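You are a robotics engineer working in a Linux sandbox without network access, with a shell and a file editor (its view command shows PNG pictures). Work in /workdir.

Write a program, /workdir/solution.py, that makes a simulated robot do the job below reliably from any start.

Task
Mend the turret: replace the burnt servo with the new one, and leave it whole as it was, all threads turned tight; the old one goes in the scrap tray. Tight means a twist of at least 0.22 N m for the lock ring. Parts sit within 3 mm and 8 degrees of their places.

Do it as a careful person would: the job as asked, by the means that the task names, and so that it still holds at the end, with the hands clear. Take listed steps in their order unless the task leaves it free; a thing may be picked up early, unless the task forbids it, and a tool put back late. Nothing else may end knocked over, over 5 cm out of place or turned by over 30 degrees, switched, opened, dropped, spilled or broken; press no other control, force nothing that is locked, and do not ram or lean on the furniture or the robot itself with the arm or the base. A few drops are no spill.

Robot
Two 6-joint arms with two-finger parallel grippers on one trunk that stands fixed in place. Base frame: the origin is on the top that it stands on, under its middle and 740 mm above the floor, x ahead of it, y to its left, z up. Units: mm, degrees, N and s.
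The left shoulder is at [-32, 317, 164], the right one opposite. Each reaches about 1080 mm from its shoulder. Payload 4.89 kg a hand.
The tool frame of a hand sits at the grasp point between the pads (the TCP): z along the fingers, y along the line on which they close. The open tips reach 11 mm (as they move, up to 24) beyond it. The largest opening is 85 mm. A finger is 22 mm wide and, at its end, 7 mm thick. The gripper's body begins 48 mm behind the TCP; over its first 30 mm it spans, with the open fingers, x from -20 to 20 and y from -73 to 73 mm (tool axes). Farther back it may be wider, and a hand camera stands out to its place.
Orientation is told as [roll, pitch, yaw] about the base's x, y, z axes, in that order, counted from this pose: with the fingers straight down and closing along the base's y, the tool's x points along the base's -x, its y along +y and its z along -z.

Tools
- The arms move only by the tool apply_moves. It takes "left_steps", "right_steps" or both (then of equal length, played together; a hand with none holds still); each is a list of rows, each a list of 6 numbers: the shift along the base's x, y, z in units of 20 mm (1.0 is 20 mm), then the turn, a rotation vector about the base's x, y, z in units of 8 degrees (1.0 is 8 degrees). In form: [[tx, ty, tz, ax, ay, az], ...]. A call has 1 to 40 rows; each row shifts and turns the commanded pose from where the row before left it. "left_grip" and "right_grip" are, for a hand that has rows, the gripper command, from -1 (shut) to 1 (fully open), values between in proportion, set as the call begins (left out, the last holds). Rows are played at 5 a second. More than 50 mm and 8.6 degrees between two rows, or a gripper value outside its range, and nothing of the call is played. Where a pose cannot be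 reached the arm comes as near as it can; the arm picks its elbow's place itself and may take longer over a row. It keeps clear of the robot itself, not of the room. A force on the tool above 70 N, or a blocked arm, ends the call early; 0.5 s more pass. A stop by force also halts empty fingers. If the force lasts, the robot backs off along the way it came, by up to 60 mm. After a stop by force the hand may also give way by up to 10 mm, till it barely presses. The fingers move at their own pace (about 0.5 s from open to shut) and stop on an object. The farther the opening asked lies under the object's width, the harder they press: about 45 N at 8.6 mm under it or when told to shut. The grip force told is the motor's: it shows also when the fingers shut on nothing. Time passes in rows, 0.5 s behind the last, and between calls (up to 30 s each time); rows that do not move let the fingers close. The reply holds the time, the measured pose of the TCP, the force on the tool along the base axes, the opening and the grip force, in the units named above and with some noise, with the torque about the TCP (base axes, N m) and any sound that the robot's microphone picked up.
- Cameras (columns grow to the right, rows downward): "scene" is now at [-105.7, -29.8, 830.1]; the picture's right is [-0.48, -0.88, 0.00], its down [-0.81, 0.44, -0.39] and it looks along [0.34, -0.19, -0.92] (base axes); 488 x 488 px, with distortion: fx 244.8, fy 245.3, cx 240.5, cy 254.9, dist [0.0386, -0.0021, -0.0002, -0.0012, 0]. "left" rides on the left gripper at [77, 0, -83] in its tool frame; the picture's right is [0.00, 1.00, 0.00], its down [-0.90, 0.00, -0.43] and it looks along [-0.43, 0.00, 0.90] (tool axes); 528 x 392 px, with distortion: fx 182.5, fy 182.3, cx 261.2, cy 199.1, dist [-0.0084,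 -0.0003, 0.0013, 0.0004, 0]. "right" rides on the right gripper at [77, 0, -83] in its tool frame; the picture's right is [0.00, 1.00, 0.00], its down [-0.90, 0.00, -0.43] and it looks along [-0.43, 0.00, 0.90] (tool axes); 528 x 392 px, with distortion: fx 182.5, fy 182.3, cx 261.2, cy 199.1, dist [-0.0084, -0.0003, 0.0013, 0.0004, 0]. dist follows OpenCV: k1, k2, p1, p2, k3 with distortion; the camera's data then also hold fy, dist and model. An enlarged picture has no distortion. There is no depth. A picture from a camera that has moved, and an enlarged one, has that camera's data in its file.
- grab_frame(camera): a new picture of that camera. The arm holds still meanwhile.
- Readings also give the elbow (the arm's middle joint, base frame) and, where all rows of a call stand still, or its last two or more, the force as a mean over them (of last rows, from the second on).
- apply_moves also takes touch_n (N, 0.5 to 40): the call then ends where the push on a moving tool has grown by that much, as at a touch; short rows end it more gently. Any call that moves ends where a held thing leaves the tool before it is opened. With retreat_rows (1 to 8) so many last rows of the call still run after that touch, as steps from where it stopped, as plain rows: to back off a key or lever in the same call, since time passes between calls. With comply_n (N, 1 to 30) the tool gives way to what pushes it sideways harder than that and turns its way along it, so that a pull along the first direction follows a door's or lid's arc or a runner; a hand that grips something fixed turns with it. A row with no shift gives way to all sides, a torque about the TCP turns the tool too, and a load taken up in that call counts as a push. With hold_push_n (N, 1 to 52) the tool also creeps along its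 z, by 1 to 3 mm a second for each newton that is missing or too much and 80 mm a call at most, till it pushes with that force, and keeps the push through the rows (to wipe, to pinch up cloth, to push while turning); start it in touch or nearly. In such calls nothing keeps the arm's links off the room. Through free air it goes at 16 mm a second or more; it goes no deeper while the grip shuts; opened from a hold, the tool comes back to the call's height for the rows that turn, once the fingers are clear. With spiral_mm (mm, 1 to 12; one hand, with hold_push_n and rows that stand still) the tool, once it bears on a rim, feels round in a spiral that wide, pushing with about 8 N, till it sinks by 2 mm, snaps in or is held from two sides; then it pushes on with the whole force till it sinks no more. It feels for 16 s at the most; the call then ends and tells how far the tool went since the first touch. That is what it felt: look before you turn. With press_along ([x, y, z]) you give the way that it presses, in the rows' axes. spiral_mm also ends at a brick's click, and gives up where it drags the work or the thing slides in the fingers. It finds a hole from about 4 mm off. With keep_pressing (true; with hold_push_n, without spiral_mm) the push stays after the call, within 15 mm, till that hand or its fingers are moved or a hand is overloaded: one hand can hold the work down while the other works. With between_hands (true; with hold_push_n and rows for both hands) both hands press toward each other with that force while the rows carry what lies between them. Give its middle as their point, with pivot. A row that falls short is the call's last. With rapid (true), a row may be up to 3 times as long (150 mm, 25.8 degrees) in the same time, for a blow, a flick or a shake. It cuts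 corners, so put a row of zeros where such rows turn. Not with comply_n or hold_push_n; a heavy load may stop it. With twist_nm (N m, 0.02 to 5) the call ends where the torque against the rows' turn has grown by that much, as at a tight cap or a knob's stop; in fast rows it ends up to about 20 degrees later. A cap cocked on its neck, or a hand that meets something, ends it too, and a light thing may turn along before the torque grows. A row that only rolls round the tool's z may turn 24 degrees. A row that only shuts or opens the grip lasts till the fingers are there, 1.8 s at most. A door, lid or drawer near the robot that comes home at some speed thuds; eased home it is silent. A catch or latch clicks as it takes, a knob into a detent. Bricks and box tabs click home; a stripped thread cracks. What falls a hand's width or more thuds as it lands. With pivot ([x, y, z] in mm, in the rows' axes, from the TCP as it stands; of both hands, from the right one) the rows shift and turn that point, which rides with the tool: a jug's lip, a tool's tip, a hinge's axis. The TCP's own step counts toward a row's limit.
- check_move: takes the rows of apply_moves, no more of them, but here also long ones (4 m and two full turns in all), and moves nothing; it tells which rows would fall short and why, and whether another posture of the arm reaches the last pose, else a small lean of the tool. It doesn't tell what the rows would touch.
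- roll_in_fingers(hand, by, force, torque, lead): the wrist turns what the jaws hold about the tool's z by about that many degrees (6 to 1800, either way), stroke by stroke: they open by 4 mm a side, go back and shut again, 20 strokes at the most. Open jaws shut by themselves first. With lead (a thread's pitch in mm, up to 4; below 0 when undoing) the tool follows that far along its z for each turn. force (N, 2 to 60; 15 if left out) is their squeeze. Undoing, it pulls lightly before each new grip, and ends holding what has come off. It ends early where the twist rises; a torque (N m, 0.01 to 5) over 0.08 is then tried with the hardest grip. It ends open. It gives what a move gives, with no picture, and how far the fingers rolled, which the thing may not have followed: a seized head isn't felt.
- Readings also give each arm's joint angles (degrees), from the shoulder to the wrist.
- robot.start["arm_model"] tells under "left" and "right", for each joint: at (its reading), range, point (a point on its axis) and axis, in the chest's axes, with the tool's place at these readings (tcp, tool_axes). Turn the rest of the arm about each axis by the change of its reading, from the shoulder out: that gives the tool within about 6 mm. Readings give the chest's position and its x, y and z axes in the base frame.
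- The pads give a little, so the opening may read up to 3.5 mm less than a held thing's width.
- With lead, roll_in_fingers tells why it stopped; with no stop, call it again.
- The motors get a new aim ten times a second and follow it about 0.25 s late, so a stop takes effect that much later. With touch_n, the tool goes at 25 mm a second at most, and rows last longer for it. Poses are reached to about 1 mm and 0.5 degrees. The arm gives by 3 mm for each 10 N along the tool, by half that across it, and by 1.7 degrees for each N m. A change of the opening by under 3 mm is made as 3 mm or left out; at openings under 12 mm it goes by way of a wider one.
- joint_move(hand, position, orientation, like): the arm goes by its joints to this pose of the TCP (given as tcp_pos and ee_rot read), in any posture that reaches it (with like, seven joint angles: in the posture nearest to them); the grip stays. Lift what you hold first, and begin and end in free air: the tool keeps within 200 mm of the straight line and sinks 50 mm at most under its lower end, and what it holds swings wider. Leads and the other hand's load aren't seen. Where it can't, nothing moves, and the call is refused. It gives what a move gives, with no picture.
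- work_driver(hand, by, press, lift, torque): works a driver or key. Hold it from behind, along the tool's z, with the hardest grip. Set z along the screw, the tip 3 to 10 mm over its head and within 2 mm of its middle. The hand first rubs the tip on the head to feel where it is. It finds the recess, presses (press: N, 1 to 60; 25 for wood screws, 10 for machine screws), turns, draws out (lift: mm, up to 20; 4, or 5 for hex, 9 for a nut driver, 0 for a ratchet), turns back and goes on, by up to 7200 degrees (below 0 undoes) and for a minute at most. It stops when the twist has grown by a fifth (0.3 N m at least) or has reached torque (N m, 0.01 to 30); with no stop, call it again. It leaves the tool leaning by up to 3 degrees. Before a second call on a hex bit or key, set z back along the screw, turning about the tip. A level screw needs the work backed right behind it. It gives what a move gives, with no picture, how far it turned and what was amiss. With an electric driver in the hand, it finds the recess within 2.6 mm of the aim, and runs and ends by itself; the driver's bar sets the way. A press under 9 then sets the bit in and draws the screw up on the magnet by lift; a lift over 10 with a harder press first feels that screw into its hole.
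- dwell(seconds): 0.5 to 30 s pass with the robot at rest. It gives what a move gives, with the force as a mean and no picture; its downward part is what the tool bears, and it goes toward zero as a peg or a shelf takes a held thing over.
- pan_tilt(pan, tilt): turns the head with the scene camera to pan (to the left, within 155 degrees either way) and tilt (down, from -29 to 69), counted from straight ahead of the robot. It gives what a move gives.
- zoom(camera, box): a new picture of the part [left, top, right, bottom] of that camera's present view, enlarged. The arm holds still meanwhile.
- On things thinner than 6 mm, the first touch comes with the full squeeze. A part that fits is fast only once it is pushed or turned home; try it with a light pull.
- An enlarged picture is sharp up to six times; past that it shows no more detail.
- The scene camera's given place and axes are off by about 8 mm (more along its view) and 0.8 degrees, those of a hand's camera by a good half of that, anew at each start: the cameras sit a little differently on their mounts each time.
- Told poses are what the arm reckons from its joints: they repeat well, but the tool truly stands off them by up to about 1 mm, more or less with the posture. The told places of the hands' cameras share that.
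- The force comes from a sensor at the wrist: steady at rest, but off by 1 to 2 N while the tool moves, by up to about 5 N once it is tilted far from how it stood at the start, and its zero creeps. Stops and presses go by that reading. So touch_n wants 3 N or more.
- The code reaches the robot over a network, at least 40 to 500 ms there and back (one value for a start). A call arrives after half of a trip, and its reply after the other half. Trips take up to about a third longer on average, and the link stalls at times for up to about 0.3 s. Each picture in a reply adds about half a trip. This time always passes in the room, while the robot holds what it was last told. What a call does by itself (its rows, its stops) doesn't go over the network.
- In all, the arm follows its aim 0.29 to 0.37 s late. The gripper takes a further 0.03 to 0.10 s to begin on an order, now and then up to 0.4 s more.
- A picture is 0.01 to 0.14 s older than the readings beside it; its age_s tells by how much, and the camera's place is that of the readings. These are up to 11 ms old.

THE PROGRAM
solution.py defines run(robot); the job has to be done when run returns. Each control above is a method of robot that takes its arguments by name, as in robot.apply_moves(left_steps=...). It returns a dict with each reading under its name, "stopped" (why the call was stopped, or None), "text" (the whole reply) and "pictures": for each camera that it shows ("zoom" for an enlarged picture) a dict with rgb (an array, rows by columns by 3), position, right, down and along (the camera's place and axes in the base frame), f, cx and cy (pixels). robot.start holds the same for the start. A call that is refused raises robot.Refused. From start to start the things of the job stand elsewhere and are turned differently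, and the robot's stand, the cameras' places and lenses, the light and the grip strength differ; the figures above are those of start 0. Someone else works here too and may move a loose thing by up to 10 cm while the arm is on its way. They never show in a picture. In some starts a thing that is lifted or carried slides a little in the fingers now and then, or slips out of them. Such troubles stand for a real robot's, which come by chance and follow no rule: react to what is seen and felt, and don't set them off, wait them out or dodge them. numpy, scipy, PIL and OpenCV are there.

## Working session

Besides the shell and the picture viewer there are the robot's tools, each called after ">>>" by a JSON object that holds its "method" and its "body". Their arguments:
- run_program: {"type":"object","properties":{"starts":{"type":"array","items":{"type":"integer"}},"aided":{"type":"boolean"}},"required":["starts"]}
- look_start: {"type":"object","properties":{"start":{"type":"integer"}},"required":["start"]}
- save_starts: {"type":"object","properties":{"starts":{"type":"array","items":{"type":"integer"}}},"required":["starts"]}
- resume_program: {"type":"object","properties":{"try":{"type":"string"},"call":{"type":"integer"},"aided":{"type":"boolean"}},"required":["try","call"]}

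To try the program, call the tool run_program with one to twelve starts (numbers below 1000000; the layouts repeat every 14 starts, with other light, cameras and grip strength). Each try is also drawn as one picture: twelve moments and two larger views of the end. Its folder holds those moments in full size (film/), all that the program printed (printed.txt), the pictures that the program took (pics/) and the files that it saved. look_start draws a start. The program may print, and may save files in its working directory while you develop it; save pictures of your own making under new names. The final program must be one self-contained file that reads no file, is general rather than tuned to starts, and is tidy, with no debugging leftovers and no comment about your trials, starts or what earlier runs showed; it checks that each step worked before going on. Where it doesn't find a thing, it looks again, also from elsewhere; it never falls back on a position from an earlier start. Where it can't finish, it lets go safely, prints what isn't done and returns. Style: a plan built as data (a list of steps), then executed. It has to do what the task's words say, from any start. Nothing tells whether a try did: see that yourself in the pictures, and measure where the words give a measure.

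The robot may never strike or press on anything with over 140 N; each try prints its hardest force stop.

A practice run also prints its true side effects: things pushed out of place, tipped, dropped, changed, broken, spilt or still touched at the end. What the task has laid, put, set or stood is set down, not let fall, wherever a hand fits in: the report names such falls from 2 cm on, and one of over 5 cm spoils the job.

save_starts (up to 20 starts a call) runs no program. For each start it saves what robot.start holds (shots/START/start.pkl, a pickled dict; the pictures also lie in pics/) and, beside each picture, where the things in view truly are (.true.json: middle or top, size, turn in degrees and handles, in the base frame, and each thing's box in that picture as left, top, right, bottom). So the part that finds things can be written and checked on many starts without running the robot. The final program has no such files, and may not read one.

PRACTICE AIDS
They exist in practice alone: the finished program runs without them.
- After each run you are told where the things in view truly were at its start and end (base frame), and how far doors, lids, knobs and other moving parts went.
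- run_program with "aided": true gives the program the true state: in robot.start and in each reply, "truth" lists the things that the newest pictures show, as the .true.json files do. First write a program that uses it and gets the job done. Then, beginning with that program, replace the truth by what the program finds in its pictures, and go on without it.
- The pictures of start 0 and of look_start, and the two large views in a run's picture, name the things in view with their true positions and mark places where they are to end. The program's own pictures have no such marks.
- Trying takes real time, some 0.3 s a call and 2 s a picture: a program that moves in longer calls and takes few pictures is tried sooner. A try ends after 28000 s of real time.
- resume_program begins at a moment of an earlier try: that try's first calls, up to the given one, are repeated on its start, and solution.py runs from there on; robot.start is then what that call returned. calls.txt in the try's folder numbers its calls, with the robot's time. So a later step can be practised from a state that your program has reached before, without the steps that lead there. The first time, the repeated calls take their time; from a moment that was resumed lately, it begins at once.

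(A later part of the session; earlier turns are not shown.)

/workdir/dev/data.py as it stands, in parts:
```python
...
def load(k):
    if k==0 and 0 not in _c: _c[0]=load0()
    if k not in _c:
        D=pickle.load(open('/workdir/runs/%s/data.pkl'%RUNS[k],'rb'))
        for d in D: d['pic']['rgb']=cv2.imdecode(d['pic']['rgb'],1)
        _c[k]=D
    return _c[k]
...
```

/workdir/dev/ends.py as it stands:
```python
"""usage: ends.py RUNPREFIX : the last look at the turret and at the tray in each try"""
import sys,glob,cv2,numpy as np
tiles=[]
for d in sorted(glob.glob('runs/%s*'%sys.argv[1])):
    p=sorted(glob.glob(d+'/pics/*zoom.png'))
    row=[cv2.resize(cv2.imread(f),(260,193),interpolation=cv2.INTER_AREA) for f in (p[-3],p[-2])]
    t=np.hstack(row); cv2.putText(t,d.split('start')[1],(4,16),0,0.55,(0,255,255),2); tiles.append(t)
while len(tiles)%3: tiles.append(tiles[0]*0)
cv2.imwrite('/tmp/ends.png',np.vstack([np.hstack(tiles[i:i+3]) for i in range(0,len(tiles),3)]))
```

>>> {"method": "run_program", "body": {"starts": [112,113,2114,2115,2116,2117,2118,2119,2120,2121,2122,2123]}}

```text
start 112: the program ran to its end; ended at 555 s after 316 calls; force stops 0; side effects: none; picture: runs/033_start112/film.png
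truly, at the start (base frame, mm): new servo middle [164.0, -328.0, 24.0], turned 107.0 degrees; scanner head middle [233.0, -313.0, 75.0], turned -90.0 degrees; lock ring middle [235.0, -305.0, 42.0], turned -90.0 degrees; burnt servo middle [235.0, -305.0, 44.0], turned -90.0 degrees; scrap tray top [169.0, -118.0, 4.0], turned -113.0 degrees; leaflet middle [557.0, -404.0, 133.0], turned -92.0 degrees; red-topped wall middle [372.0, 104.0, 23.0], turned -90.0 degrees; red-topped wall middle [326.0, 104.0, 23.0], turned -90.0 degrees; green-topped wall middle [280.0, 104.0, 23.0], turned -90.0 degrees; red-topped wall middle [234.0, 104.0, 23.0], turned -90.0 degrees; red-topped wall middle [188.0, 104.0, 23.0], turned -90.0 degrees; red scrap tray middle [169.0, -118.0, 13.0], turned -113.0 degrees
truly, at the end (base frame, mm): new servo middle [235.0, -305.0, 44.0], turned -91.0 degrees; scanner head middle [233.0, -313.0, 75.0], turned -91.0 degrees; lock ring middle [235.0, -305.0, 42.0], turned -100.0 degrees; burnt servo middle [170.0, -124.0, 26.0], turned -23.0 degrees; scrap tray top [169.0, -118.0, 4.0], turned -113.0 degrees; red scrap tray middle [169.0, -118.0, 13.0], turned -113.0 degrees; red-topped wall middle [188.0, 104.0, 23.0], turned -90.0 degrees; red-topped wall middle [234.0, 104.0, 23.0], turned -90.0 degrees; green-topped wall middle [280.0, 104.0, 23.0], turned -90.0 degrees; red-topped wall middle [326.0, 104.0, 23.0], turned -90.0 degrees; red-topped wall middle [372.0, 104.0, 23.0], turned -90.0 degrees; folded orange t-shirt middle [-80.0, -876.0, 52.0], turned 171.0 degrees
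screw the lock ring on tight: the fingers do not get down beside the lock ring
The turret is mended.

start 113: the program ran to its end; ended at 457 s after 269 calls; force stops 0; side effects: none; picture: runs/033_start113/film.png
truly, at the start (base frame, mm): new servo middle [432.0, -308.0, 24.0], turned -164.0 degrees; scanner head middle [283.0, -313.0, 75.0], turned -90.0 degrees; lock ring middle [285.0, -305.0, 42.0], turned -90.0 degrees; scrap tray top [248.0, -101.0, 4.0], turned -97.0 degrees; red-topped wall middle [422.0, 104.0, 23.0], turned -90.0 degrees; leaflet middle [594.0, -343.0, 133.0], turned -84.0 degrees; red-topped wall middle [376.0, 104.0, 23.0], turned -90.0 degrees; green-topped wall middle [330.0, 104.0, 23.0], turned -90.0 degrees; leaflet middle [587.0, 330.0, 133.0], turned -90.0 degrees; red-topped wall middle [284.0, 104.0, 23.0], turned -90.0 degrees; red scrap tray middle [248.0, -101.0, 13.0], turned -97.0 degrees
truly, at the end (base frame, mm): new servo middle [285.0, -305.0, 44.0], turned -90.0 degrees; scanner head middle [284.0, -313.0, 75.0], turned -90.0 degrees; lock ring middle [285.0, -305.0, 43.0], turned -108.0 degrees; burnt servo middle [249.0, -107.0, 26.0], turned -7.0 degrees; scrap tray top [248.0, -101.0, 4.0], turned -97.0 degrees; red scrap tray middle [248.0, -101.0, 13.0], turned -97.0 degrees; red-topped wall middle [284.0, 104.0, 23.0], turned -90.0 degrees; green-topped wall middle [330.0, 104.0, 23.0], turned -90.0 degrees; red-topped wall middle [238.0, 104.0, 23.0], turned -90.0 degrees; red-topped wall middle [376.0, 104.0, 23.0], turned -90.0 degrees; red-topped wall middle [422.0, 104.0, 23.0], turned -90.0 degrees; leaflet middle [594.0, -343.0, 133.0], turned -84.0 degrees
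take the head off: the part slipped out of the fingers
The turret is mended.

start 2114: the program ran to its end; ended at 493 s after 306 calls; force stops 0; side effects: none; picture: runs/033_start2114/film.png
truly, at the start (base frame, mm): lock ring middle [235.0, -305.0, 42.0], turned -90.0 degrees; burnt servo middle [235.0, -305.0, 44.0], turned -90.0 degrees; scrap tray top [169.0, -118.0, 4.0], turned -113.0 degrees; red-topped wall middle [372.0, 104.0, 23.0], turned -90.0 degrees; red-topped wall middle [326.0, 104.0, 23.0], turned -90.0 degrees; green-topped wall middle [280.0, 104.0, 23.0], turned -90.0 degrees; leaflet middle [557.0, -404.0, 133.0], turned -92.0 degrees; red-topped wall middle [234.0, 104.0, 23.0], turned -90.0 degrees; red-topped wall middle [188.0, 104.0, 23.0], turned -90.0 degrees; leaflet middle [537.0, 330.0, 133.0], turned -90.0 degrees; red scrap tray middle [169.0, -118.0, 13.0], turned -113.0 degrees
truly, at the end (base frame, mm): new servo middle [235.0, -305.0, 44.0], turned -90.0 degrees; scanner head middle [233.0, -313.0, 75.0], turned -90.0 degrees; lock ring middle [235.0, -305.0, 42.0], turned -94.0 degrees; burnt servo middle [171.0, -126.0, 26.0], turned -24.0 degrees; scrap tray top [169.0, -118.0, 4.0], turned -113.0 degrees; red scrap tray middle [169.0, -118.0, 13.0], turned -113.0 degrees; red-topped wall middle [188.0, 104.0, 23.0], turned -90.0 degrees; red-topped wall middle [234.0, 104.0, 23.0], turned -90.0 degrees; green-topped wall middle [280.0, 104.0, 23.0], turned -90.0 degrees; red-topped wall middle [326.0, 104.0, 23.0], turned -90.0 degrees; red-topped wall middle [372.0, 104.0, 23.0], turned -90.0 degrees
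screw the lock ring on tight: the fingers do not get down beside the lock ring
The turret is mended.

start 2115: the program ran to its end; ended at 447 s after 250 calls; force stops 0; side effects: none; picture: runs/033_start2115/film.png
truly, at the start (base frame, mm): new servo middle [432.0, -308.0, 24.0], turned -164.0 degrees; scanner head middle [283.0, -313.0, 75.0], turned -90.0 degrees; lock ring middle [285.0, -305.0, 42.0], turned -90.0 degrees; burnt servo middle [285.0, -305.0, 44.0], turned -90.0 degrees; scrap tray top [248.0, -101.0, 4.0], turned -97.0 degrees; red-topped wall middle [422.0, 104.0, 23.0], turned -90.0 degrees; red-topped wall middle [376.0, 104.0, 23.0], turned -90.0 degrees; green-topped wall middle [330.0, 104.0, 23.0], turned -90.0 degrees; red-topped wall middle [284.0, 104.0, 23.0], turned -90.0 degrees; red scrap tray middle [248.0, -101.0, 13.0], turned -97.0 degrees; leaflet middle [594.0, -344.0, 133.0], turned -84.0 degrees; red-topped wall middle [238.0, 104.0, 23.0], turned -90.0 degrees; leaflet middle [587.0, 330.0, 133.0], turned -90.0 degrees
truly, at the end (base frame, mm): new servo middle [285.0, -305.0, 44.0], turned -90.0 degrees; scanner head middle [283.0, -314.0, 75.0], turned -90.0 degrees; lock ring middle [285.0, -305.0, 43.0], turned -109.0 degrees; burnt servo middle [249.0, -103.0, 26.0], turned -8.0 degrees; scrap tray top [248.0, -102.0, 4.0], turned -97.0 degrees; red scrap tray middle [248.0, -102.0, 13.0], turned -97.0 degrees; red-topped wall middle [284.0, 104.0, 23.0], turned -90.0 degrees; green-topped wall middle [330.0, 104.0, 23.0], turned -90.0 degrees; red-topped wall middle [238.0, 104.0, 23.0], turned -90.0 degrees; red-topped wall middle [376.0, 104.0, 23.0], turned -90.0 degrees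; red-topped wall middle [422.0, 104.0, 23.0], turned -90.0 degrees; leaflet middle [594.0, -344.0, 133.0], turned -84.0 degrees
The turret is mended.

start 2116: the program ran to its end; ended at 422 s after 248 calls; force stops 0; side effects: none; picture: runs/033_start2116/film.png
truly, at the start (base frame, mm): new servo middle [365.0, -399.0, 24.0], turned 76.0 degrees; scanner head middle [233.0, -313.0, 75.0], turned -90.0 degrees; lock ring middle [235.0, -305.0, 42.0], turned -90.0 degrees; burnt servo middle [235.0, -305.0, 44.0], turned -90.0 degrees; scrap tray top [262.0, -138.0, 4.0], turned -76.0 degrees; leaflet middle [547.0, -387.0, 133.0], turned -83.0 degrees; red-topped wall middle [372.0, 104.0, 23.0], turned -90.0 degrees; red-topped wall middle [326.0, 104.0, 23.0], turned -90.0 degrees; red scrap tray middle [262.0, -138.0, 13.0], turned -76.0 degrees; green-topped wall middle [280.0, 104.0, 23.0], turned -90.0 degrees; red-topped wall middle [234.0, 104.0, 23.0], turned -90.0 degrees; red-topped wall middle [188.0, 104.0, 23.0], turned -90.0 degrees
truly, at the end (base frame, mm): new servo middle [235.0, -305.0, 44.0], turned -90.0 degrees; scanner head middle [233.0, -313.0, 75.0], turned -90.0 degrees; lock ring middle [235.0, -305.0, 43.0], turned 130.0 degrees; burnt servo middle [262.0, -140.0, 26.0], turned -166.0 degrees; scrap tray top [262.0, -138.0, 4.0], turned -76.0 degrees; red scrap tray middle [262.0, -138.0, 13.0], turned -76.0 degrees; red-topped wall middle [326.0, 104.0, 23.0], turned -90.0 degrees; green-topped wall middle [280.0, 104.0, 23.0], turned -90.0 degrees; red-topped wall middle [372.0, 104.0, 23.0], turned -90.0 degrees; red-topped wall middle [234.0, 104.0, 23.0], turned -90.0 degrees; red-topped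 wall middle [188.0, 104.0, 23.0], turned -90.0 degrees; leaflet middle [547.0, -387.0, 133.0], turned -83.0 degrees
The turret is mended.

start 2117: the program ran to its end; ended at 560 s after 384 calls; force stops 0; side effects: none; picture: runs/033_start2117/film.png
truly, at the start (base frame, mm): new servo middle [254.0, -425.0, 24.0], turned 123.0 degrees; lock ring middle [235.0, -305.0, 42.0], turned -90.0 degrees; scrap tray top [232.0, -110.0, 4.0], turned -91.0 degrees; leaflet middle [568.0, -402.0, 133.0], turned -91.0 degrees; red-topped wall middle [372.0, 104.0, 23.0], turned -90.0 degrees; red-topped wall middle [326.0, 104.0, 23.0], turned -90.0 degrees; leaflet middle [537.0, 330.0, 133.0], turned -90.0 degrees; green-topped wall middle [280.0, 104.0, 23.0], turned -90.0 degrees
truly, at the end (base frame, mm): new servo middle [235.0, -305.0, 44.0], turned -91.0 degrees; scanner head middle [234.0, -313.0, 75.0], turned -90.0 degrees; lock ring middle [235.0, -305.0, 42.0], turned -42.0 degrees; burnt servo middle [232.0, -115.0, 26.0], turned -3.0 degrees; scrap tray top [232.0, -110.0, 4.0], turned -91.0 degrees; red scrap tray middle [232.0, -110.0, 13.0], turned -91.0 degrees; green-topped wall middle [280.0, 104.0, 23.0], turned -90.0 degrees; red-topped wall middle [234.0, 104.0, 23.0], turned -90.0 degrees; red-topped wall middle [326.0, 104.0, 23.0], turned -90.0 degrees; red-topped wall middle [188.0, 104.0, 23.0], turned -90.0 degrees; red-topped wall middle [372.0, 104.0, 23.0], turned -90.0 degrees; leaflet middle [568.0, -402.0, 133.0], turned -91.0 degrees
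unscrew the lock ring: the part slipped out of the fingers
put the new servo in: the part slipped out of the fingers
put the new servo in: the new servo lies otherwise than it did
The turret is mended.

start 2118: the program ran to its end; ended at 439 s after 249 calls; force stops 0; side effects: none; picture: runs/033_start2118/film.png
truly, at the start (base frame, mm): new servo middle [310.0, -339.0, 24.0], turned -151.0 degrees; scanner head middle [233.0, -313.0, 75.0], turned -90.0 degrees; lock ring middle [235.0, -305.0, 42.0], turned -90.0 degrees; scrap tray top [219.0, -138.0, 4.0], turned -88.0 degrees; leaflet middle [567.0, -388.0, 133.0], turned -92.0 degrees; red-topped wall middle [372.0, 104.0, 23.0], turned -90.0 degrees; red-topped wall middle [326.0, 104.0, 23.0], turned -90.0 degrees; green-topped wall middle [280.0, 104.0, 23.0], turned -90.0 degrees
truly, at the end (base frame, mm): new servo middle [235.0, -305.0, 44.0], turned -90.0 degrees; scanner head middle [233.0, -313.0, 75.0], turned -90.0 degrees; lock ring middle [235.0, -305.0, 43.0], turned 7.0 degrees; burnt servo middle [218.0, -145.0, 26.0], turned -178.0 degrees; scrap tray top [219.0, -138.0, 4.0], turned -88.0 degrees; red scrap tray middle [219.0, -138.0, 13.0], turned -88.0 degrees; green-topped wall middle [280.0, 104.0, 23.0], turned -90.0 degrees; red-topped wall middle [234.0, 104.0, 23.0], turned -90.0 degrees; red-topped wall middle [326.0, 104.0, 23.0], turned -90.0 degrees; red-topped wall middle [188.0, 104.0, 23.0], turned -90.0 degrees; red-topped wall middle [372.0, 104.0, 23.0], turned -90.0 degrees; folded orange t-shirt middle [-80.0, -876.0, 52.0], turned 171.0 degrees; leaflet middle [567.0, -388.0, 133.0], turned -92.0 degrees; folded orange t-shirt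 middle [-74.0, -877.0, 31.0], turned 172.0 degrees; folded orange t-shirt middle [-72.0, -869.0, 10.0], turned 169.0 degrees
The turret is mended.

start 2119: the program ran to its end; ended at 532 s after 272 calls; force stops 0; side effects: none; picture: runs/033_start2119/film.png
truly, at the start (base frame, mm): new servo middle [358.0, -474.0, 24.0], turned -46.0 degrees; scanner head middle [233.0, -313.0, 75.0], turned -90.0 degrees; lock ring middle [235.0, -305.0, 42.0], turned -90.0 degrees; burnt servo middle [235.0, -305.0, 44.0], turned -90.0 degrees; scrap tray top [184.0, -125.0, 4.0], turned -79.0 degrees; leaflet middle [560.0, -391.0, 133.0], turned -93.0 degrees; red-topped wall middle [372.0, 104.0, 23.0], turned -90.0 degrees; red-topped wall middle [326.0, 104.0, 23.0], turned -90.0 degrees; green-topped wall middle [280.0, 104.0, 23.0], turned -90.0 degrees
truly, at the end (base frame, mm): new servo middle [235.0, -305.0, 44.0], turned -90.0 degrees; scanner head middle [234.0, -313.0, 75.0], turned -90.0 degrees; lock ring middle [235.0, -305.0, 42.0], turned -63.0 degrees; burnt servo middle [185.0, -127.0, 26.0], turned -169.0 degrees; scrap tray top [184.0, -125.0, 4.0], turned -79.0 degrees; red scrap tray middle [184.0, -125.0, 13.0], turned -79.0 degrees; red-topped wall middle [234.0, 104.0, 23.0], turned -90.0 degrees; red-topped wall middle [188.0, 104.0, 23.0], turned -90.0 degrees; green-topped wall middle [280.0, 104.0, 23.0], turned -90.0 degrees; red-topped wall middle [326.0, 104.0, 23.0], turned -90.0 degrees; red-topped wall middle [372.0, 104.0, 23.0], turned -90.0 degrees
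The turret is mended.

start 2120: the program ran to its end; ended at 428 s after 250 calls; force stops 0; side effects: none; picture: runs/033_start2120/film.png
truly, at the start (base frame, mm): new servo middle [275.0, -369.0, 24.0], turned -2.0 degrees; scanner head middle [233.0, -313.0, 75.0], turned -90.0 degrees; lock ring middle [235.0, -305.0, 42.0], turned -90.0 degrees; burnt servo middle [235.0, -305.0, 44.0], turned -90.0 degrees; scrap tray top [158.0, -131.0, 4.0], turned -85.0 degrees; leaflet middle [561.0, -382.0, 133.0], turned -86.0 degrees; red-topped wall middle [372.0, 104.0, 23.0], turned -90.0 degrees; red-topped wall middle [326.0, 104.0, 23.0], turned -90.0 degrees; green-topped wall middle [280.0, 104.0, 23.0], turned -90.0 degrees; red-topped wall middle [234.0, 104.0, 23.0], turned -90.0 degrees; red-topped wall middle [188.0, 104.0, 23.0], turned -90.0 degrees
truly, at the end (base frame, mm): new servo middle [235.0, -305.0, 44.0], turned -90.0 degrees; scanner head middle [234.0, -313.0, 75.0], turned -90.0 degrees; lock ring middle [235.0, -305.0, 43.0], turned -49.0 degrees; burnt servo middle [162.0, -136.0, 26.0], turned -176.0 degrees; scrap tray top [158.0, -131.0, 4.0], turned -85.0 degrees; red scrap tray middle [158.0, -131.0, 13.0], turned -85.0 degrees; red-topped wall middle [188.0, 104.0, 23.0], turned -90.0 degrees; red-topped wall middle [234.0, 104.0, 23.0], turned -90.0 degrees; green-topped wall middle [280.0, 104.0, 23.0], turned -90.0 degrees; red-topped wall middle [326.0, 104.0, 23.0], turned -90.0 degrees; red-topped wall middle [372.0, 104.0, 23.0], turned -90.0 degrees; folded orange t-shirt middle [-80.0, -876.0, 52.0], turned 171.0 degrees; folded orange t-shirt middle [-74.0, -877.0, 31.0], turned 172.0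 degrees; folded orange t-shirt middle [-72.0, -869.0, 10.0], turned 169.0 degrees
The turret is mended.

start 2121: the program ran to its end; ended at 381 s after 244 calls; force stops 0; side effects: none; picture: runs/033_start2121/film.png
truly, at the start (base frame, mm): new servo middle [264.0, -441.0, 24.0], turned -52.0 degrees; scanner head middle [233.0, -313.0, 75.0], turned -90.0 degrees; lock ring middle [235.0, -305.0, 42.0], turned -90.0 degrees; burnt servo middle [235.0, -305.0, 44.0], turned -90.0 degrees; scrap tray top [240.0, -126.0, 4.0], turned -58.0 degrees; leaflet middle [539.0, -404.0, 133.0], turned -93.0 degrees; red-topped wall middle [372.0, 104.0, 23.0], turned -90.0 degrees; red-topped wall middle [326.0, 104.0, 23.0], turned -90.0 degrees; red scrap tray middle [240.0, -126.0, 13.0], turned -58.0 degrees; green-topped wall middle [280.0, 104.0, 23.0], turned -90.0 degrees
truly, at the end (base frame, mm): new servo middle [235.0, -305.0, 44.0], turned -90.0 degrees; scanner head middle [234.0, -314.0, 75.0], turned -90.0 degrees; lock ring middle [235.0, -305.0, 43.0], turned -51.0 degrees; burnt servo middle [240.0, -130.0, 26.0], turned -148.0 degrees; scrap tray top [240.0, -126.0, 4.0], turned -58.0 degrees; red scrap tray middle [240.0, -126.0, 13.0], turned -58.0 degrees; green-topped wall middle [280.0, 104.0, 23.0], turned -90.0 degrees; red-topped wall middle [326.0, 104.0, 23.0], turned -90.0 degrees; red-topped wall middle [234.0, 104.0, 23.0], turned -90.0 degrees; red-topped wall middle [372.0, 104.0, 23.0], turned -90.0 degrees; red-topped wall middle [188.0, 104.0, 23.0], turned -90.0 degrees; leaflet middle [539.0, -404.0, 133.0], turned -93.0 degrees
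The turret is mended.

start 2122: the program ran to its end; ended at 434 s after 266 calls; force stops 0; side effects: none; picture: runs/033_start2122/film.png
truly, at the start (base frame, mm): new servo middle [158.0, -300.0, 24.0], turned 176.0 degrees; scanner head middle [233.0, -313.0, 75.0], turned -90.0 degrees; lock ring middle [235.0, -305.0, 42.0], turned -90.0 degrees; scrap tray top [220.0, -126.0, 4.0], turned -65.0 degrees; leaflet middle [548.0, -389.0, 133.0], turned -89.0 degrees; red-topped wall middle [372.0, 104.0, 23.0], turned -90.0 degrees; red-topped wall middle [326.0, 104.0, 23.0], turned -90.0 degrees; leaflet middle [537.0, 330.0, 133.0], turned -90.0 degrees; green-topped wall middle [280.0, 104.0, 23.0], turned -90.0 degrees
truly, at the end (base frame, mm): new servo middle [235.0, -305.0, 44.0], turned -90.0 degrees; scanner head middle [234.0, -313.0, 75.0], turned -90.0 degrees; lock ring middle [235.0, -305.0, 43.0], turned -82.0 degrees; burnt servo middle [220.0, -127.0, 26.0], turned -154.0 degrees; scrap tray top [220.0, -126.0, 4.0], turned -65.0 degrees; red scrap tray middle [220.0, -126.0, 13.0], turned -65.0 degrees; green-topped wall middle [280.0, 104.0, 23.0], turned -90.0 degrees; red-topped wall middle [234.0, 104.0, 23.0], turned -90.0 degrees; red-topped wall middle [326.0, 104.0, 23.0], turned -90.0 degrees; red-topped wall middle [188.0, 104.0, 23.0], turned -90.0 degrees; red-topped wall middle [372.0, 104.0, 23.0], turned -90.0 degrees; leaflet middle [548.0, -389.0, 133.0], turned -89.0 degrees
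screw the lock ring on tight: the fingers do not get down beside the lock ring
The turret is mended.

start 2123: the program ran to its end; ended at 440 s after 249 calls; force stops 0; side effects: none; picture: runs/033_start2123/film.png
truly, at the start (base frame, mm): new servo middle [247.0, -438.0, 24.0], turned 65.0 degrees; scanner head middle [233.0, -313.0, 75.0], turned -90.0 degrees; lock ring middle [235.0, -305.0, 42.0], turned -90.0 degrees; burnt servo middle [235.0, -305.0, 44.0], turned -90.0 degrees; scrap tray top [210.0, -122.0, 4.0], turned -82.0 degrees; leaflet middle [565.0, -388.0, 133.0], turned -92.0 degrees; red-topped wall middle [372.0, 104.0, 23.0], turned -90.0 degrees; red-topped wall middle [326.0, 104.0, 23.0], turned -90.0 degrees; green-topped wall middle [280.0, 104.0, 23.0], turned -90.0 degrees; red-topped wall middle [234.0, 104.0, 23.0], turned -90.0 degrees; red scrap tray middle [210.0, -122.0, 13.0], turned -82.0 degrees; red-topped wall middle [188.0, 104.0, 23.0], turned -90.0 degrees
truly, at the end (base frame, mm): new servo middle [235.0, -305.0, 44.0], turned -89.0 degrees; scanner head middle [234.0, -314.0, 75.0], turned -90.0 degrees; lock ring middle [235.0, -305.0, 43.0], turned -52.0 degrees; burnt servo middle [210.0, -127.0, 26.0], turned -172.0 degrees; scrap tray top [210.0, -122.0, 4.0], turned -82.0 degrees; red scrap tray middle [210.0, -122.0, 13.0], turned -82.0 degrees; red-topped wall middle [234.0, 104.0, 23.0], turned -90.0 degrees; green-topped wall middle [280.0, 104.0, 23.0], turned -90.0 degrees; red-topped wall middle [188.0, 104.0, 23.0], turned -90.0 degrees; red-topped wall middle [326.0, 104.0, 23.0], turned -90.0 degrees; red-topped wall middle [372.0, 104.0, 23.0], turned -90.0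 degrees; leaflet middle [565.0, -388.0, 133.0], turned -92.0 degrees
The turret is mended.
```

```bash
cd /workdir && python dev/ends.py 033; python - <<'E'
import cv2,numpy as np,glob,json,os
out=[]
for s in (112,2114,2122):
    ps=sorted(glob.glob(f'runs/033_start{s}/pics/*.png'))
    # the first wide picture after the servo has been put in
    wide=[i for i,p in enumerate(ps) if p.endswith('left.png') and int(os.path.basename(p)[:3])>170]
    i=wide[0]; r=[]
    for p in ps[i-2:i+3]:
        j=json.load(open(p[:-3]+'json')); print(s,os.path.basename(p),np.round(j['position']))
        t=cv2.resize(cv2.imread(p),(320,238),interpolation=cv2.INTER_AREA); cv2.putText(t,f'{s} {os.path.basename(p)}',(4,16),0,0.55,(0,255,255),2); r.append(t)
    out.append(np.hstack(r))
cv2.imwrite('/tmp/m.png',np.vstack(out))
E
```

```text
112 217_zoom.png [ 236. -332.  209.]
112 222_zoom.png [ 263. -169.  209.]
112 229_left.png [ 218. -170.  209.]
112 230_zoom.png [ 218. -170.  209.]
112 234_left.png [ 228. -265.  393.]
2114 217_zoom.png [ 235. -332.  209.]
2114 221_zoom.png [ 272. -169.  208.]
2114 228_left.png [ 226. -171.  208.]
2114 229_zoom.png [ 226. -171.  208.]
2114 233_left.png [ 228. -265.  393.]
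2122 178_zoom.png [ 236. -331.  209.]
2122 182_zoom.png [ 332. -169.  209.]
2122 189_left.png [ 286. -168.  208.]
2122 190_zoom.png [ 286. -168.  208.]
2122 194_left.png [ 228. -264.  394.]
```

View /tmp/m.png

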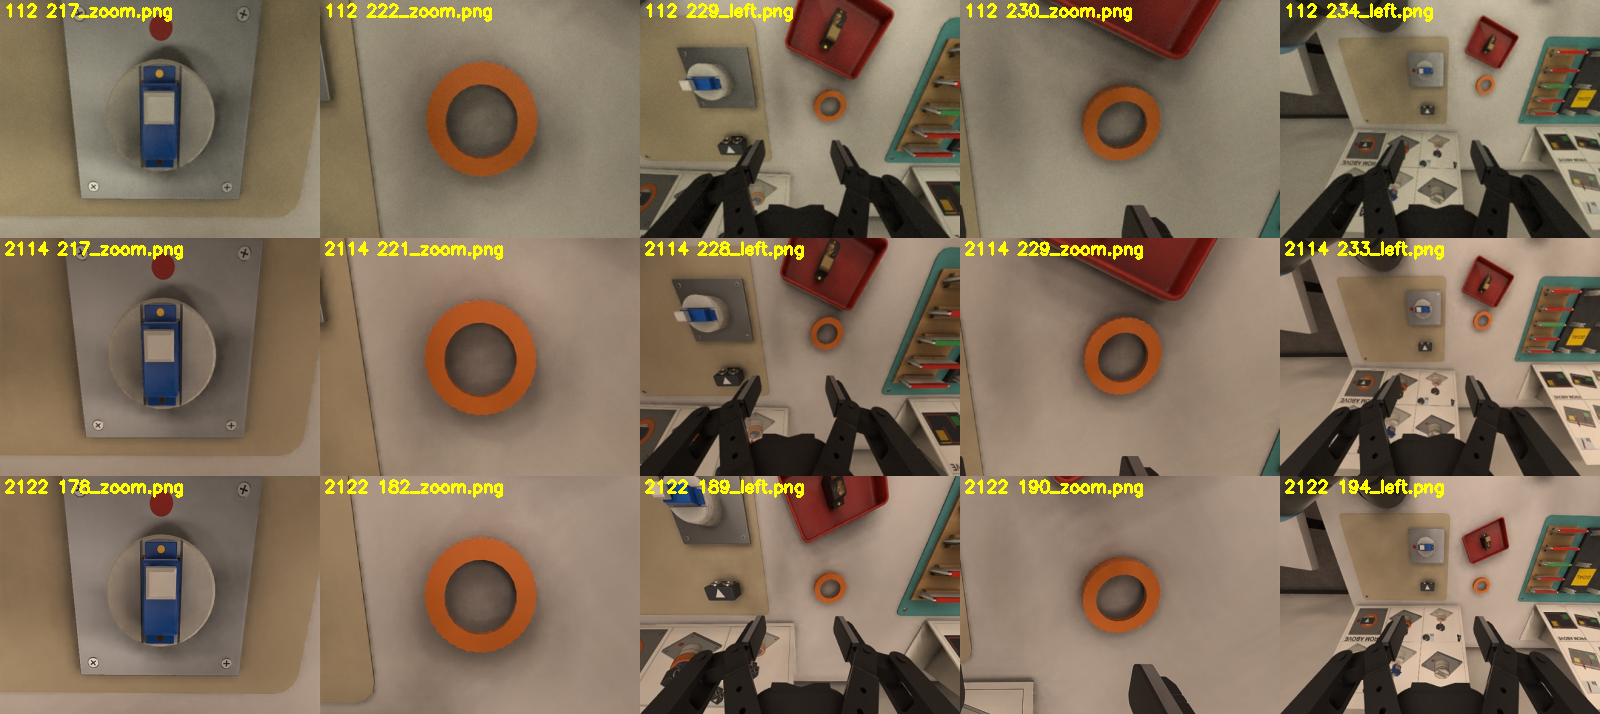

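View /tmp/ends.png

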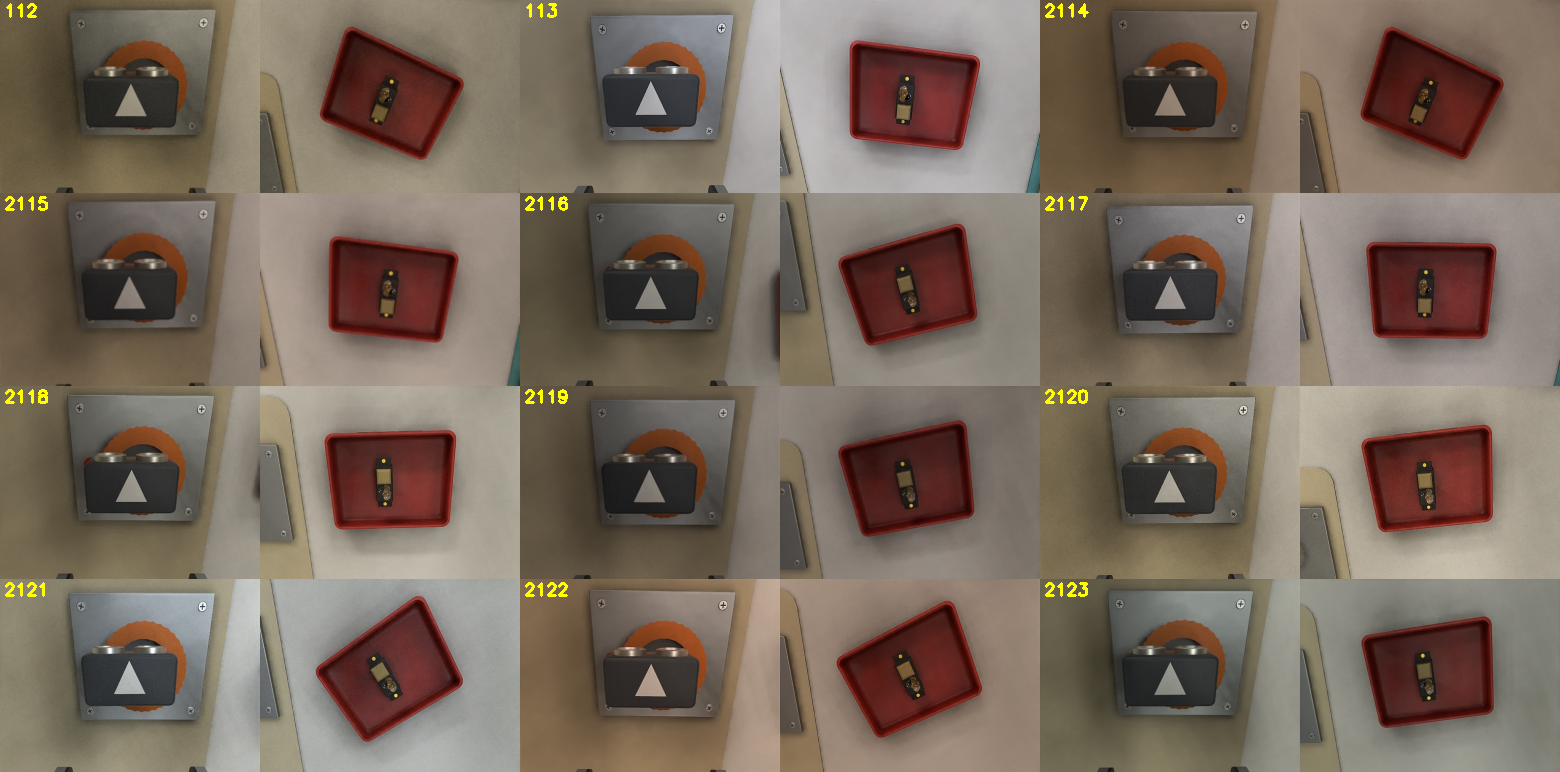

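```bash
cd /workdir && cmp solution.py dev/final_v1.py && cmp solution.py runs/033_start2123/solution.py && echo same; grep -n "#" solution.py | grep -v "# ----" | cut -c1-150; python - <<'E'
import cv2,numpy as np,glob,os
def tiles(s,lo,hi):
    for p in sorted(glob.glob(f'runs/033_start{s}/pics/*_zoom.png')):
        n=int(os.path.basename(p)[:3])
        if lo<=n<=hi:
            t=cv2.resize(cv2.imread(p),(200,148),interpolation=cv2.INTER_AREA); cv2.putText(t,f'{s} {n}',(4,16),0,0.5,(0,255,255),2); yield t
T=list(tiles(113,58,92))+list(tiles(2117,130,320))
T=T[:48]
while len(T)%8: T.append(T[0]*0)
cv2.imwrite('/tmp/m.png',np.vstack([np.hstack(T[i:i+8]) for i in range(0,len(T),8)]))
E
```

```text
same
83:# A convex piece of a part. shade: 1 has the part's colour, 0 has not, 0.5 may look either way.
84:# face: the way in which the piece stands out from the part's body.
173:PROPPED = turn(Y, 33) @ Z  # up, in a ring that leans on something
312:        image[::2, ::2] += 0.03  # a fine texture, so that a blank region is like nothing
495:        self.blocked = []  # tool poses on the way to which the arm met something
642:HOVER = 125.0  # TCP height at which empty fingers pass over everything on the table
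643:WORK_RADIUS = 325.0  # how far from the turret the hand works while it is low
644:ROOM_BEHIND = 240.0  # how far behind the turret the forearm may come while it is low
673:        self.middle = eye - along * eye[2] / along[2]  # where the head looks; later the turret's foot
674:        self.where = {}  # the poses of the things that lie still, as last seen
675:        self.last_place = {}  # where a search for a thing begins
676:        self.seats = {}  # the poses in which the parts belong on the turret
882:        self.ground = None  # the last map of the open ground
1147:SNUG, TIGHT_ENOUGH, TIGHT = 0.15, 0.32, 0.45  # N m
```

View /tmp/m.png

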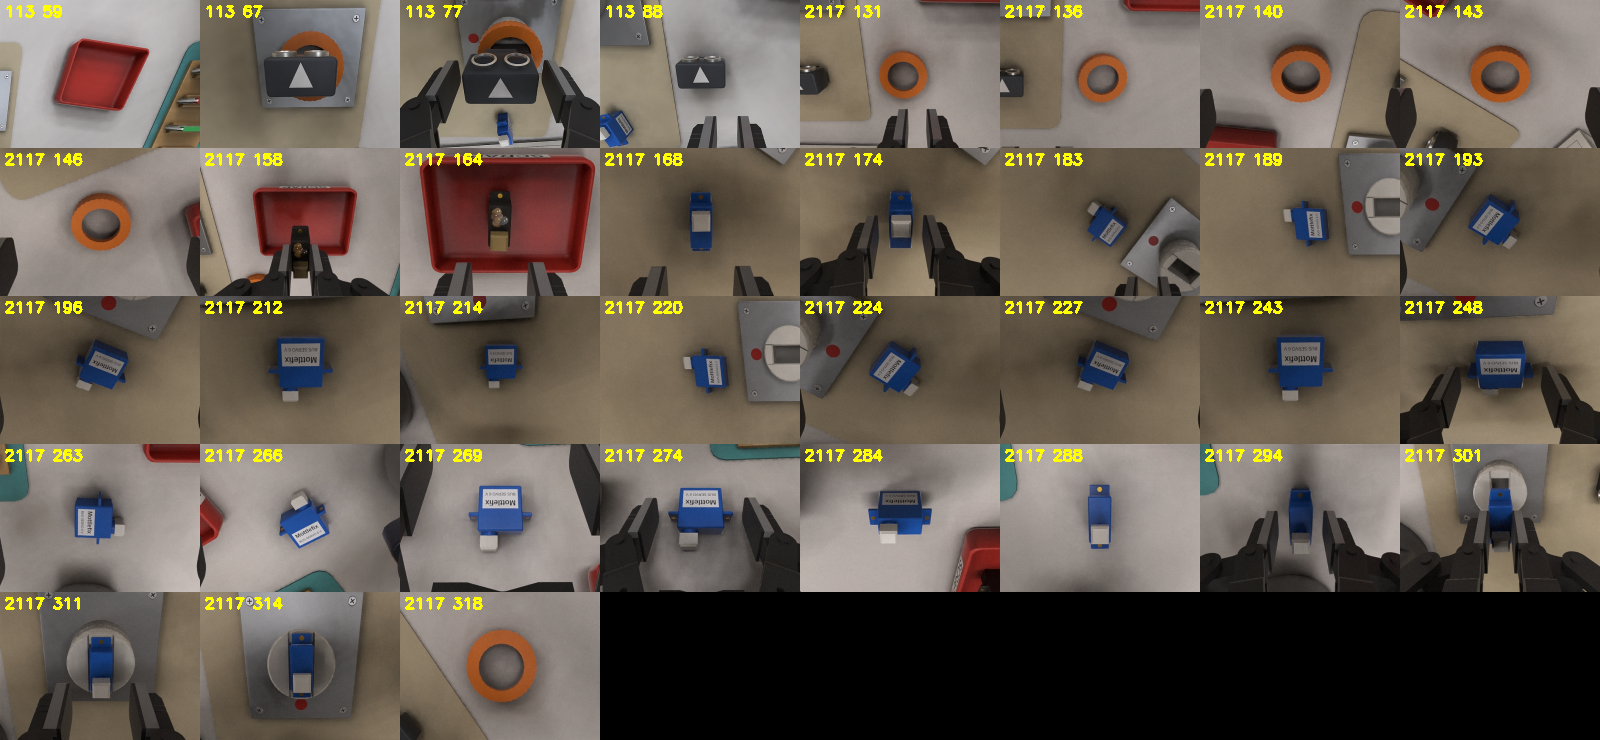

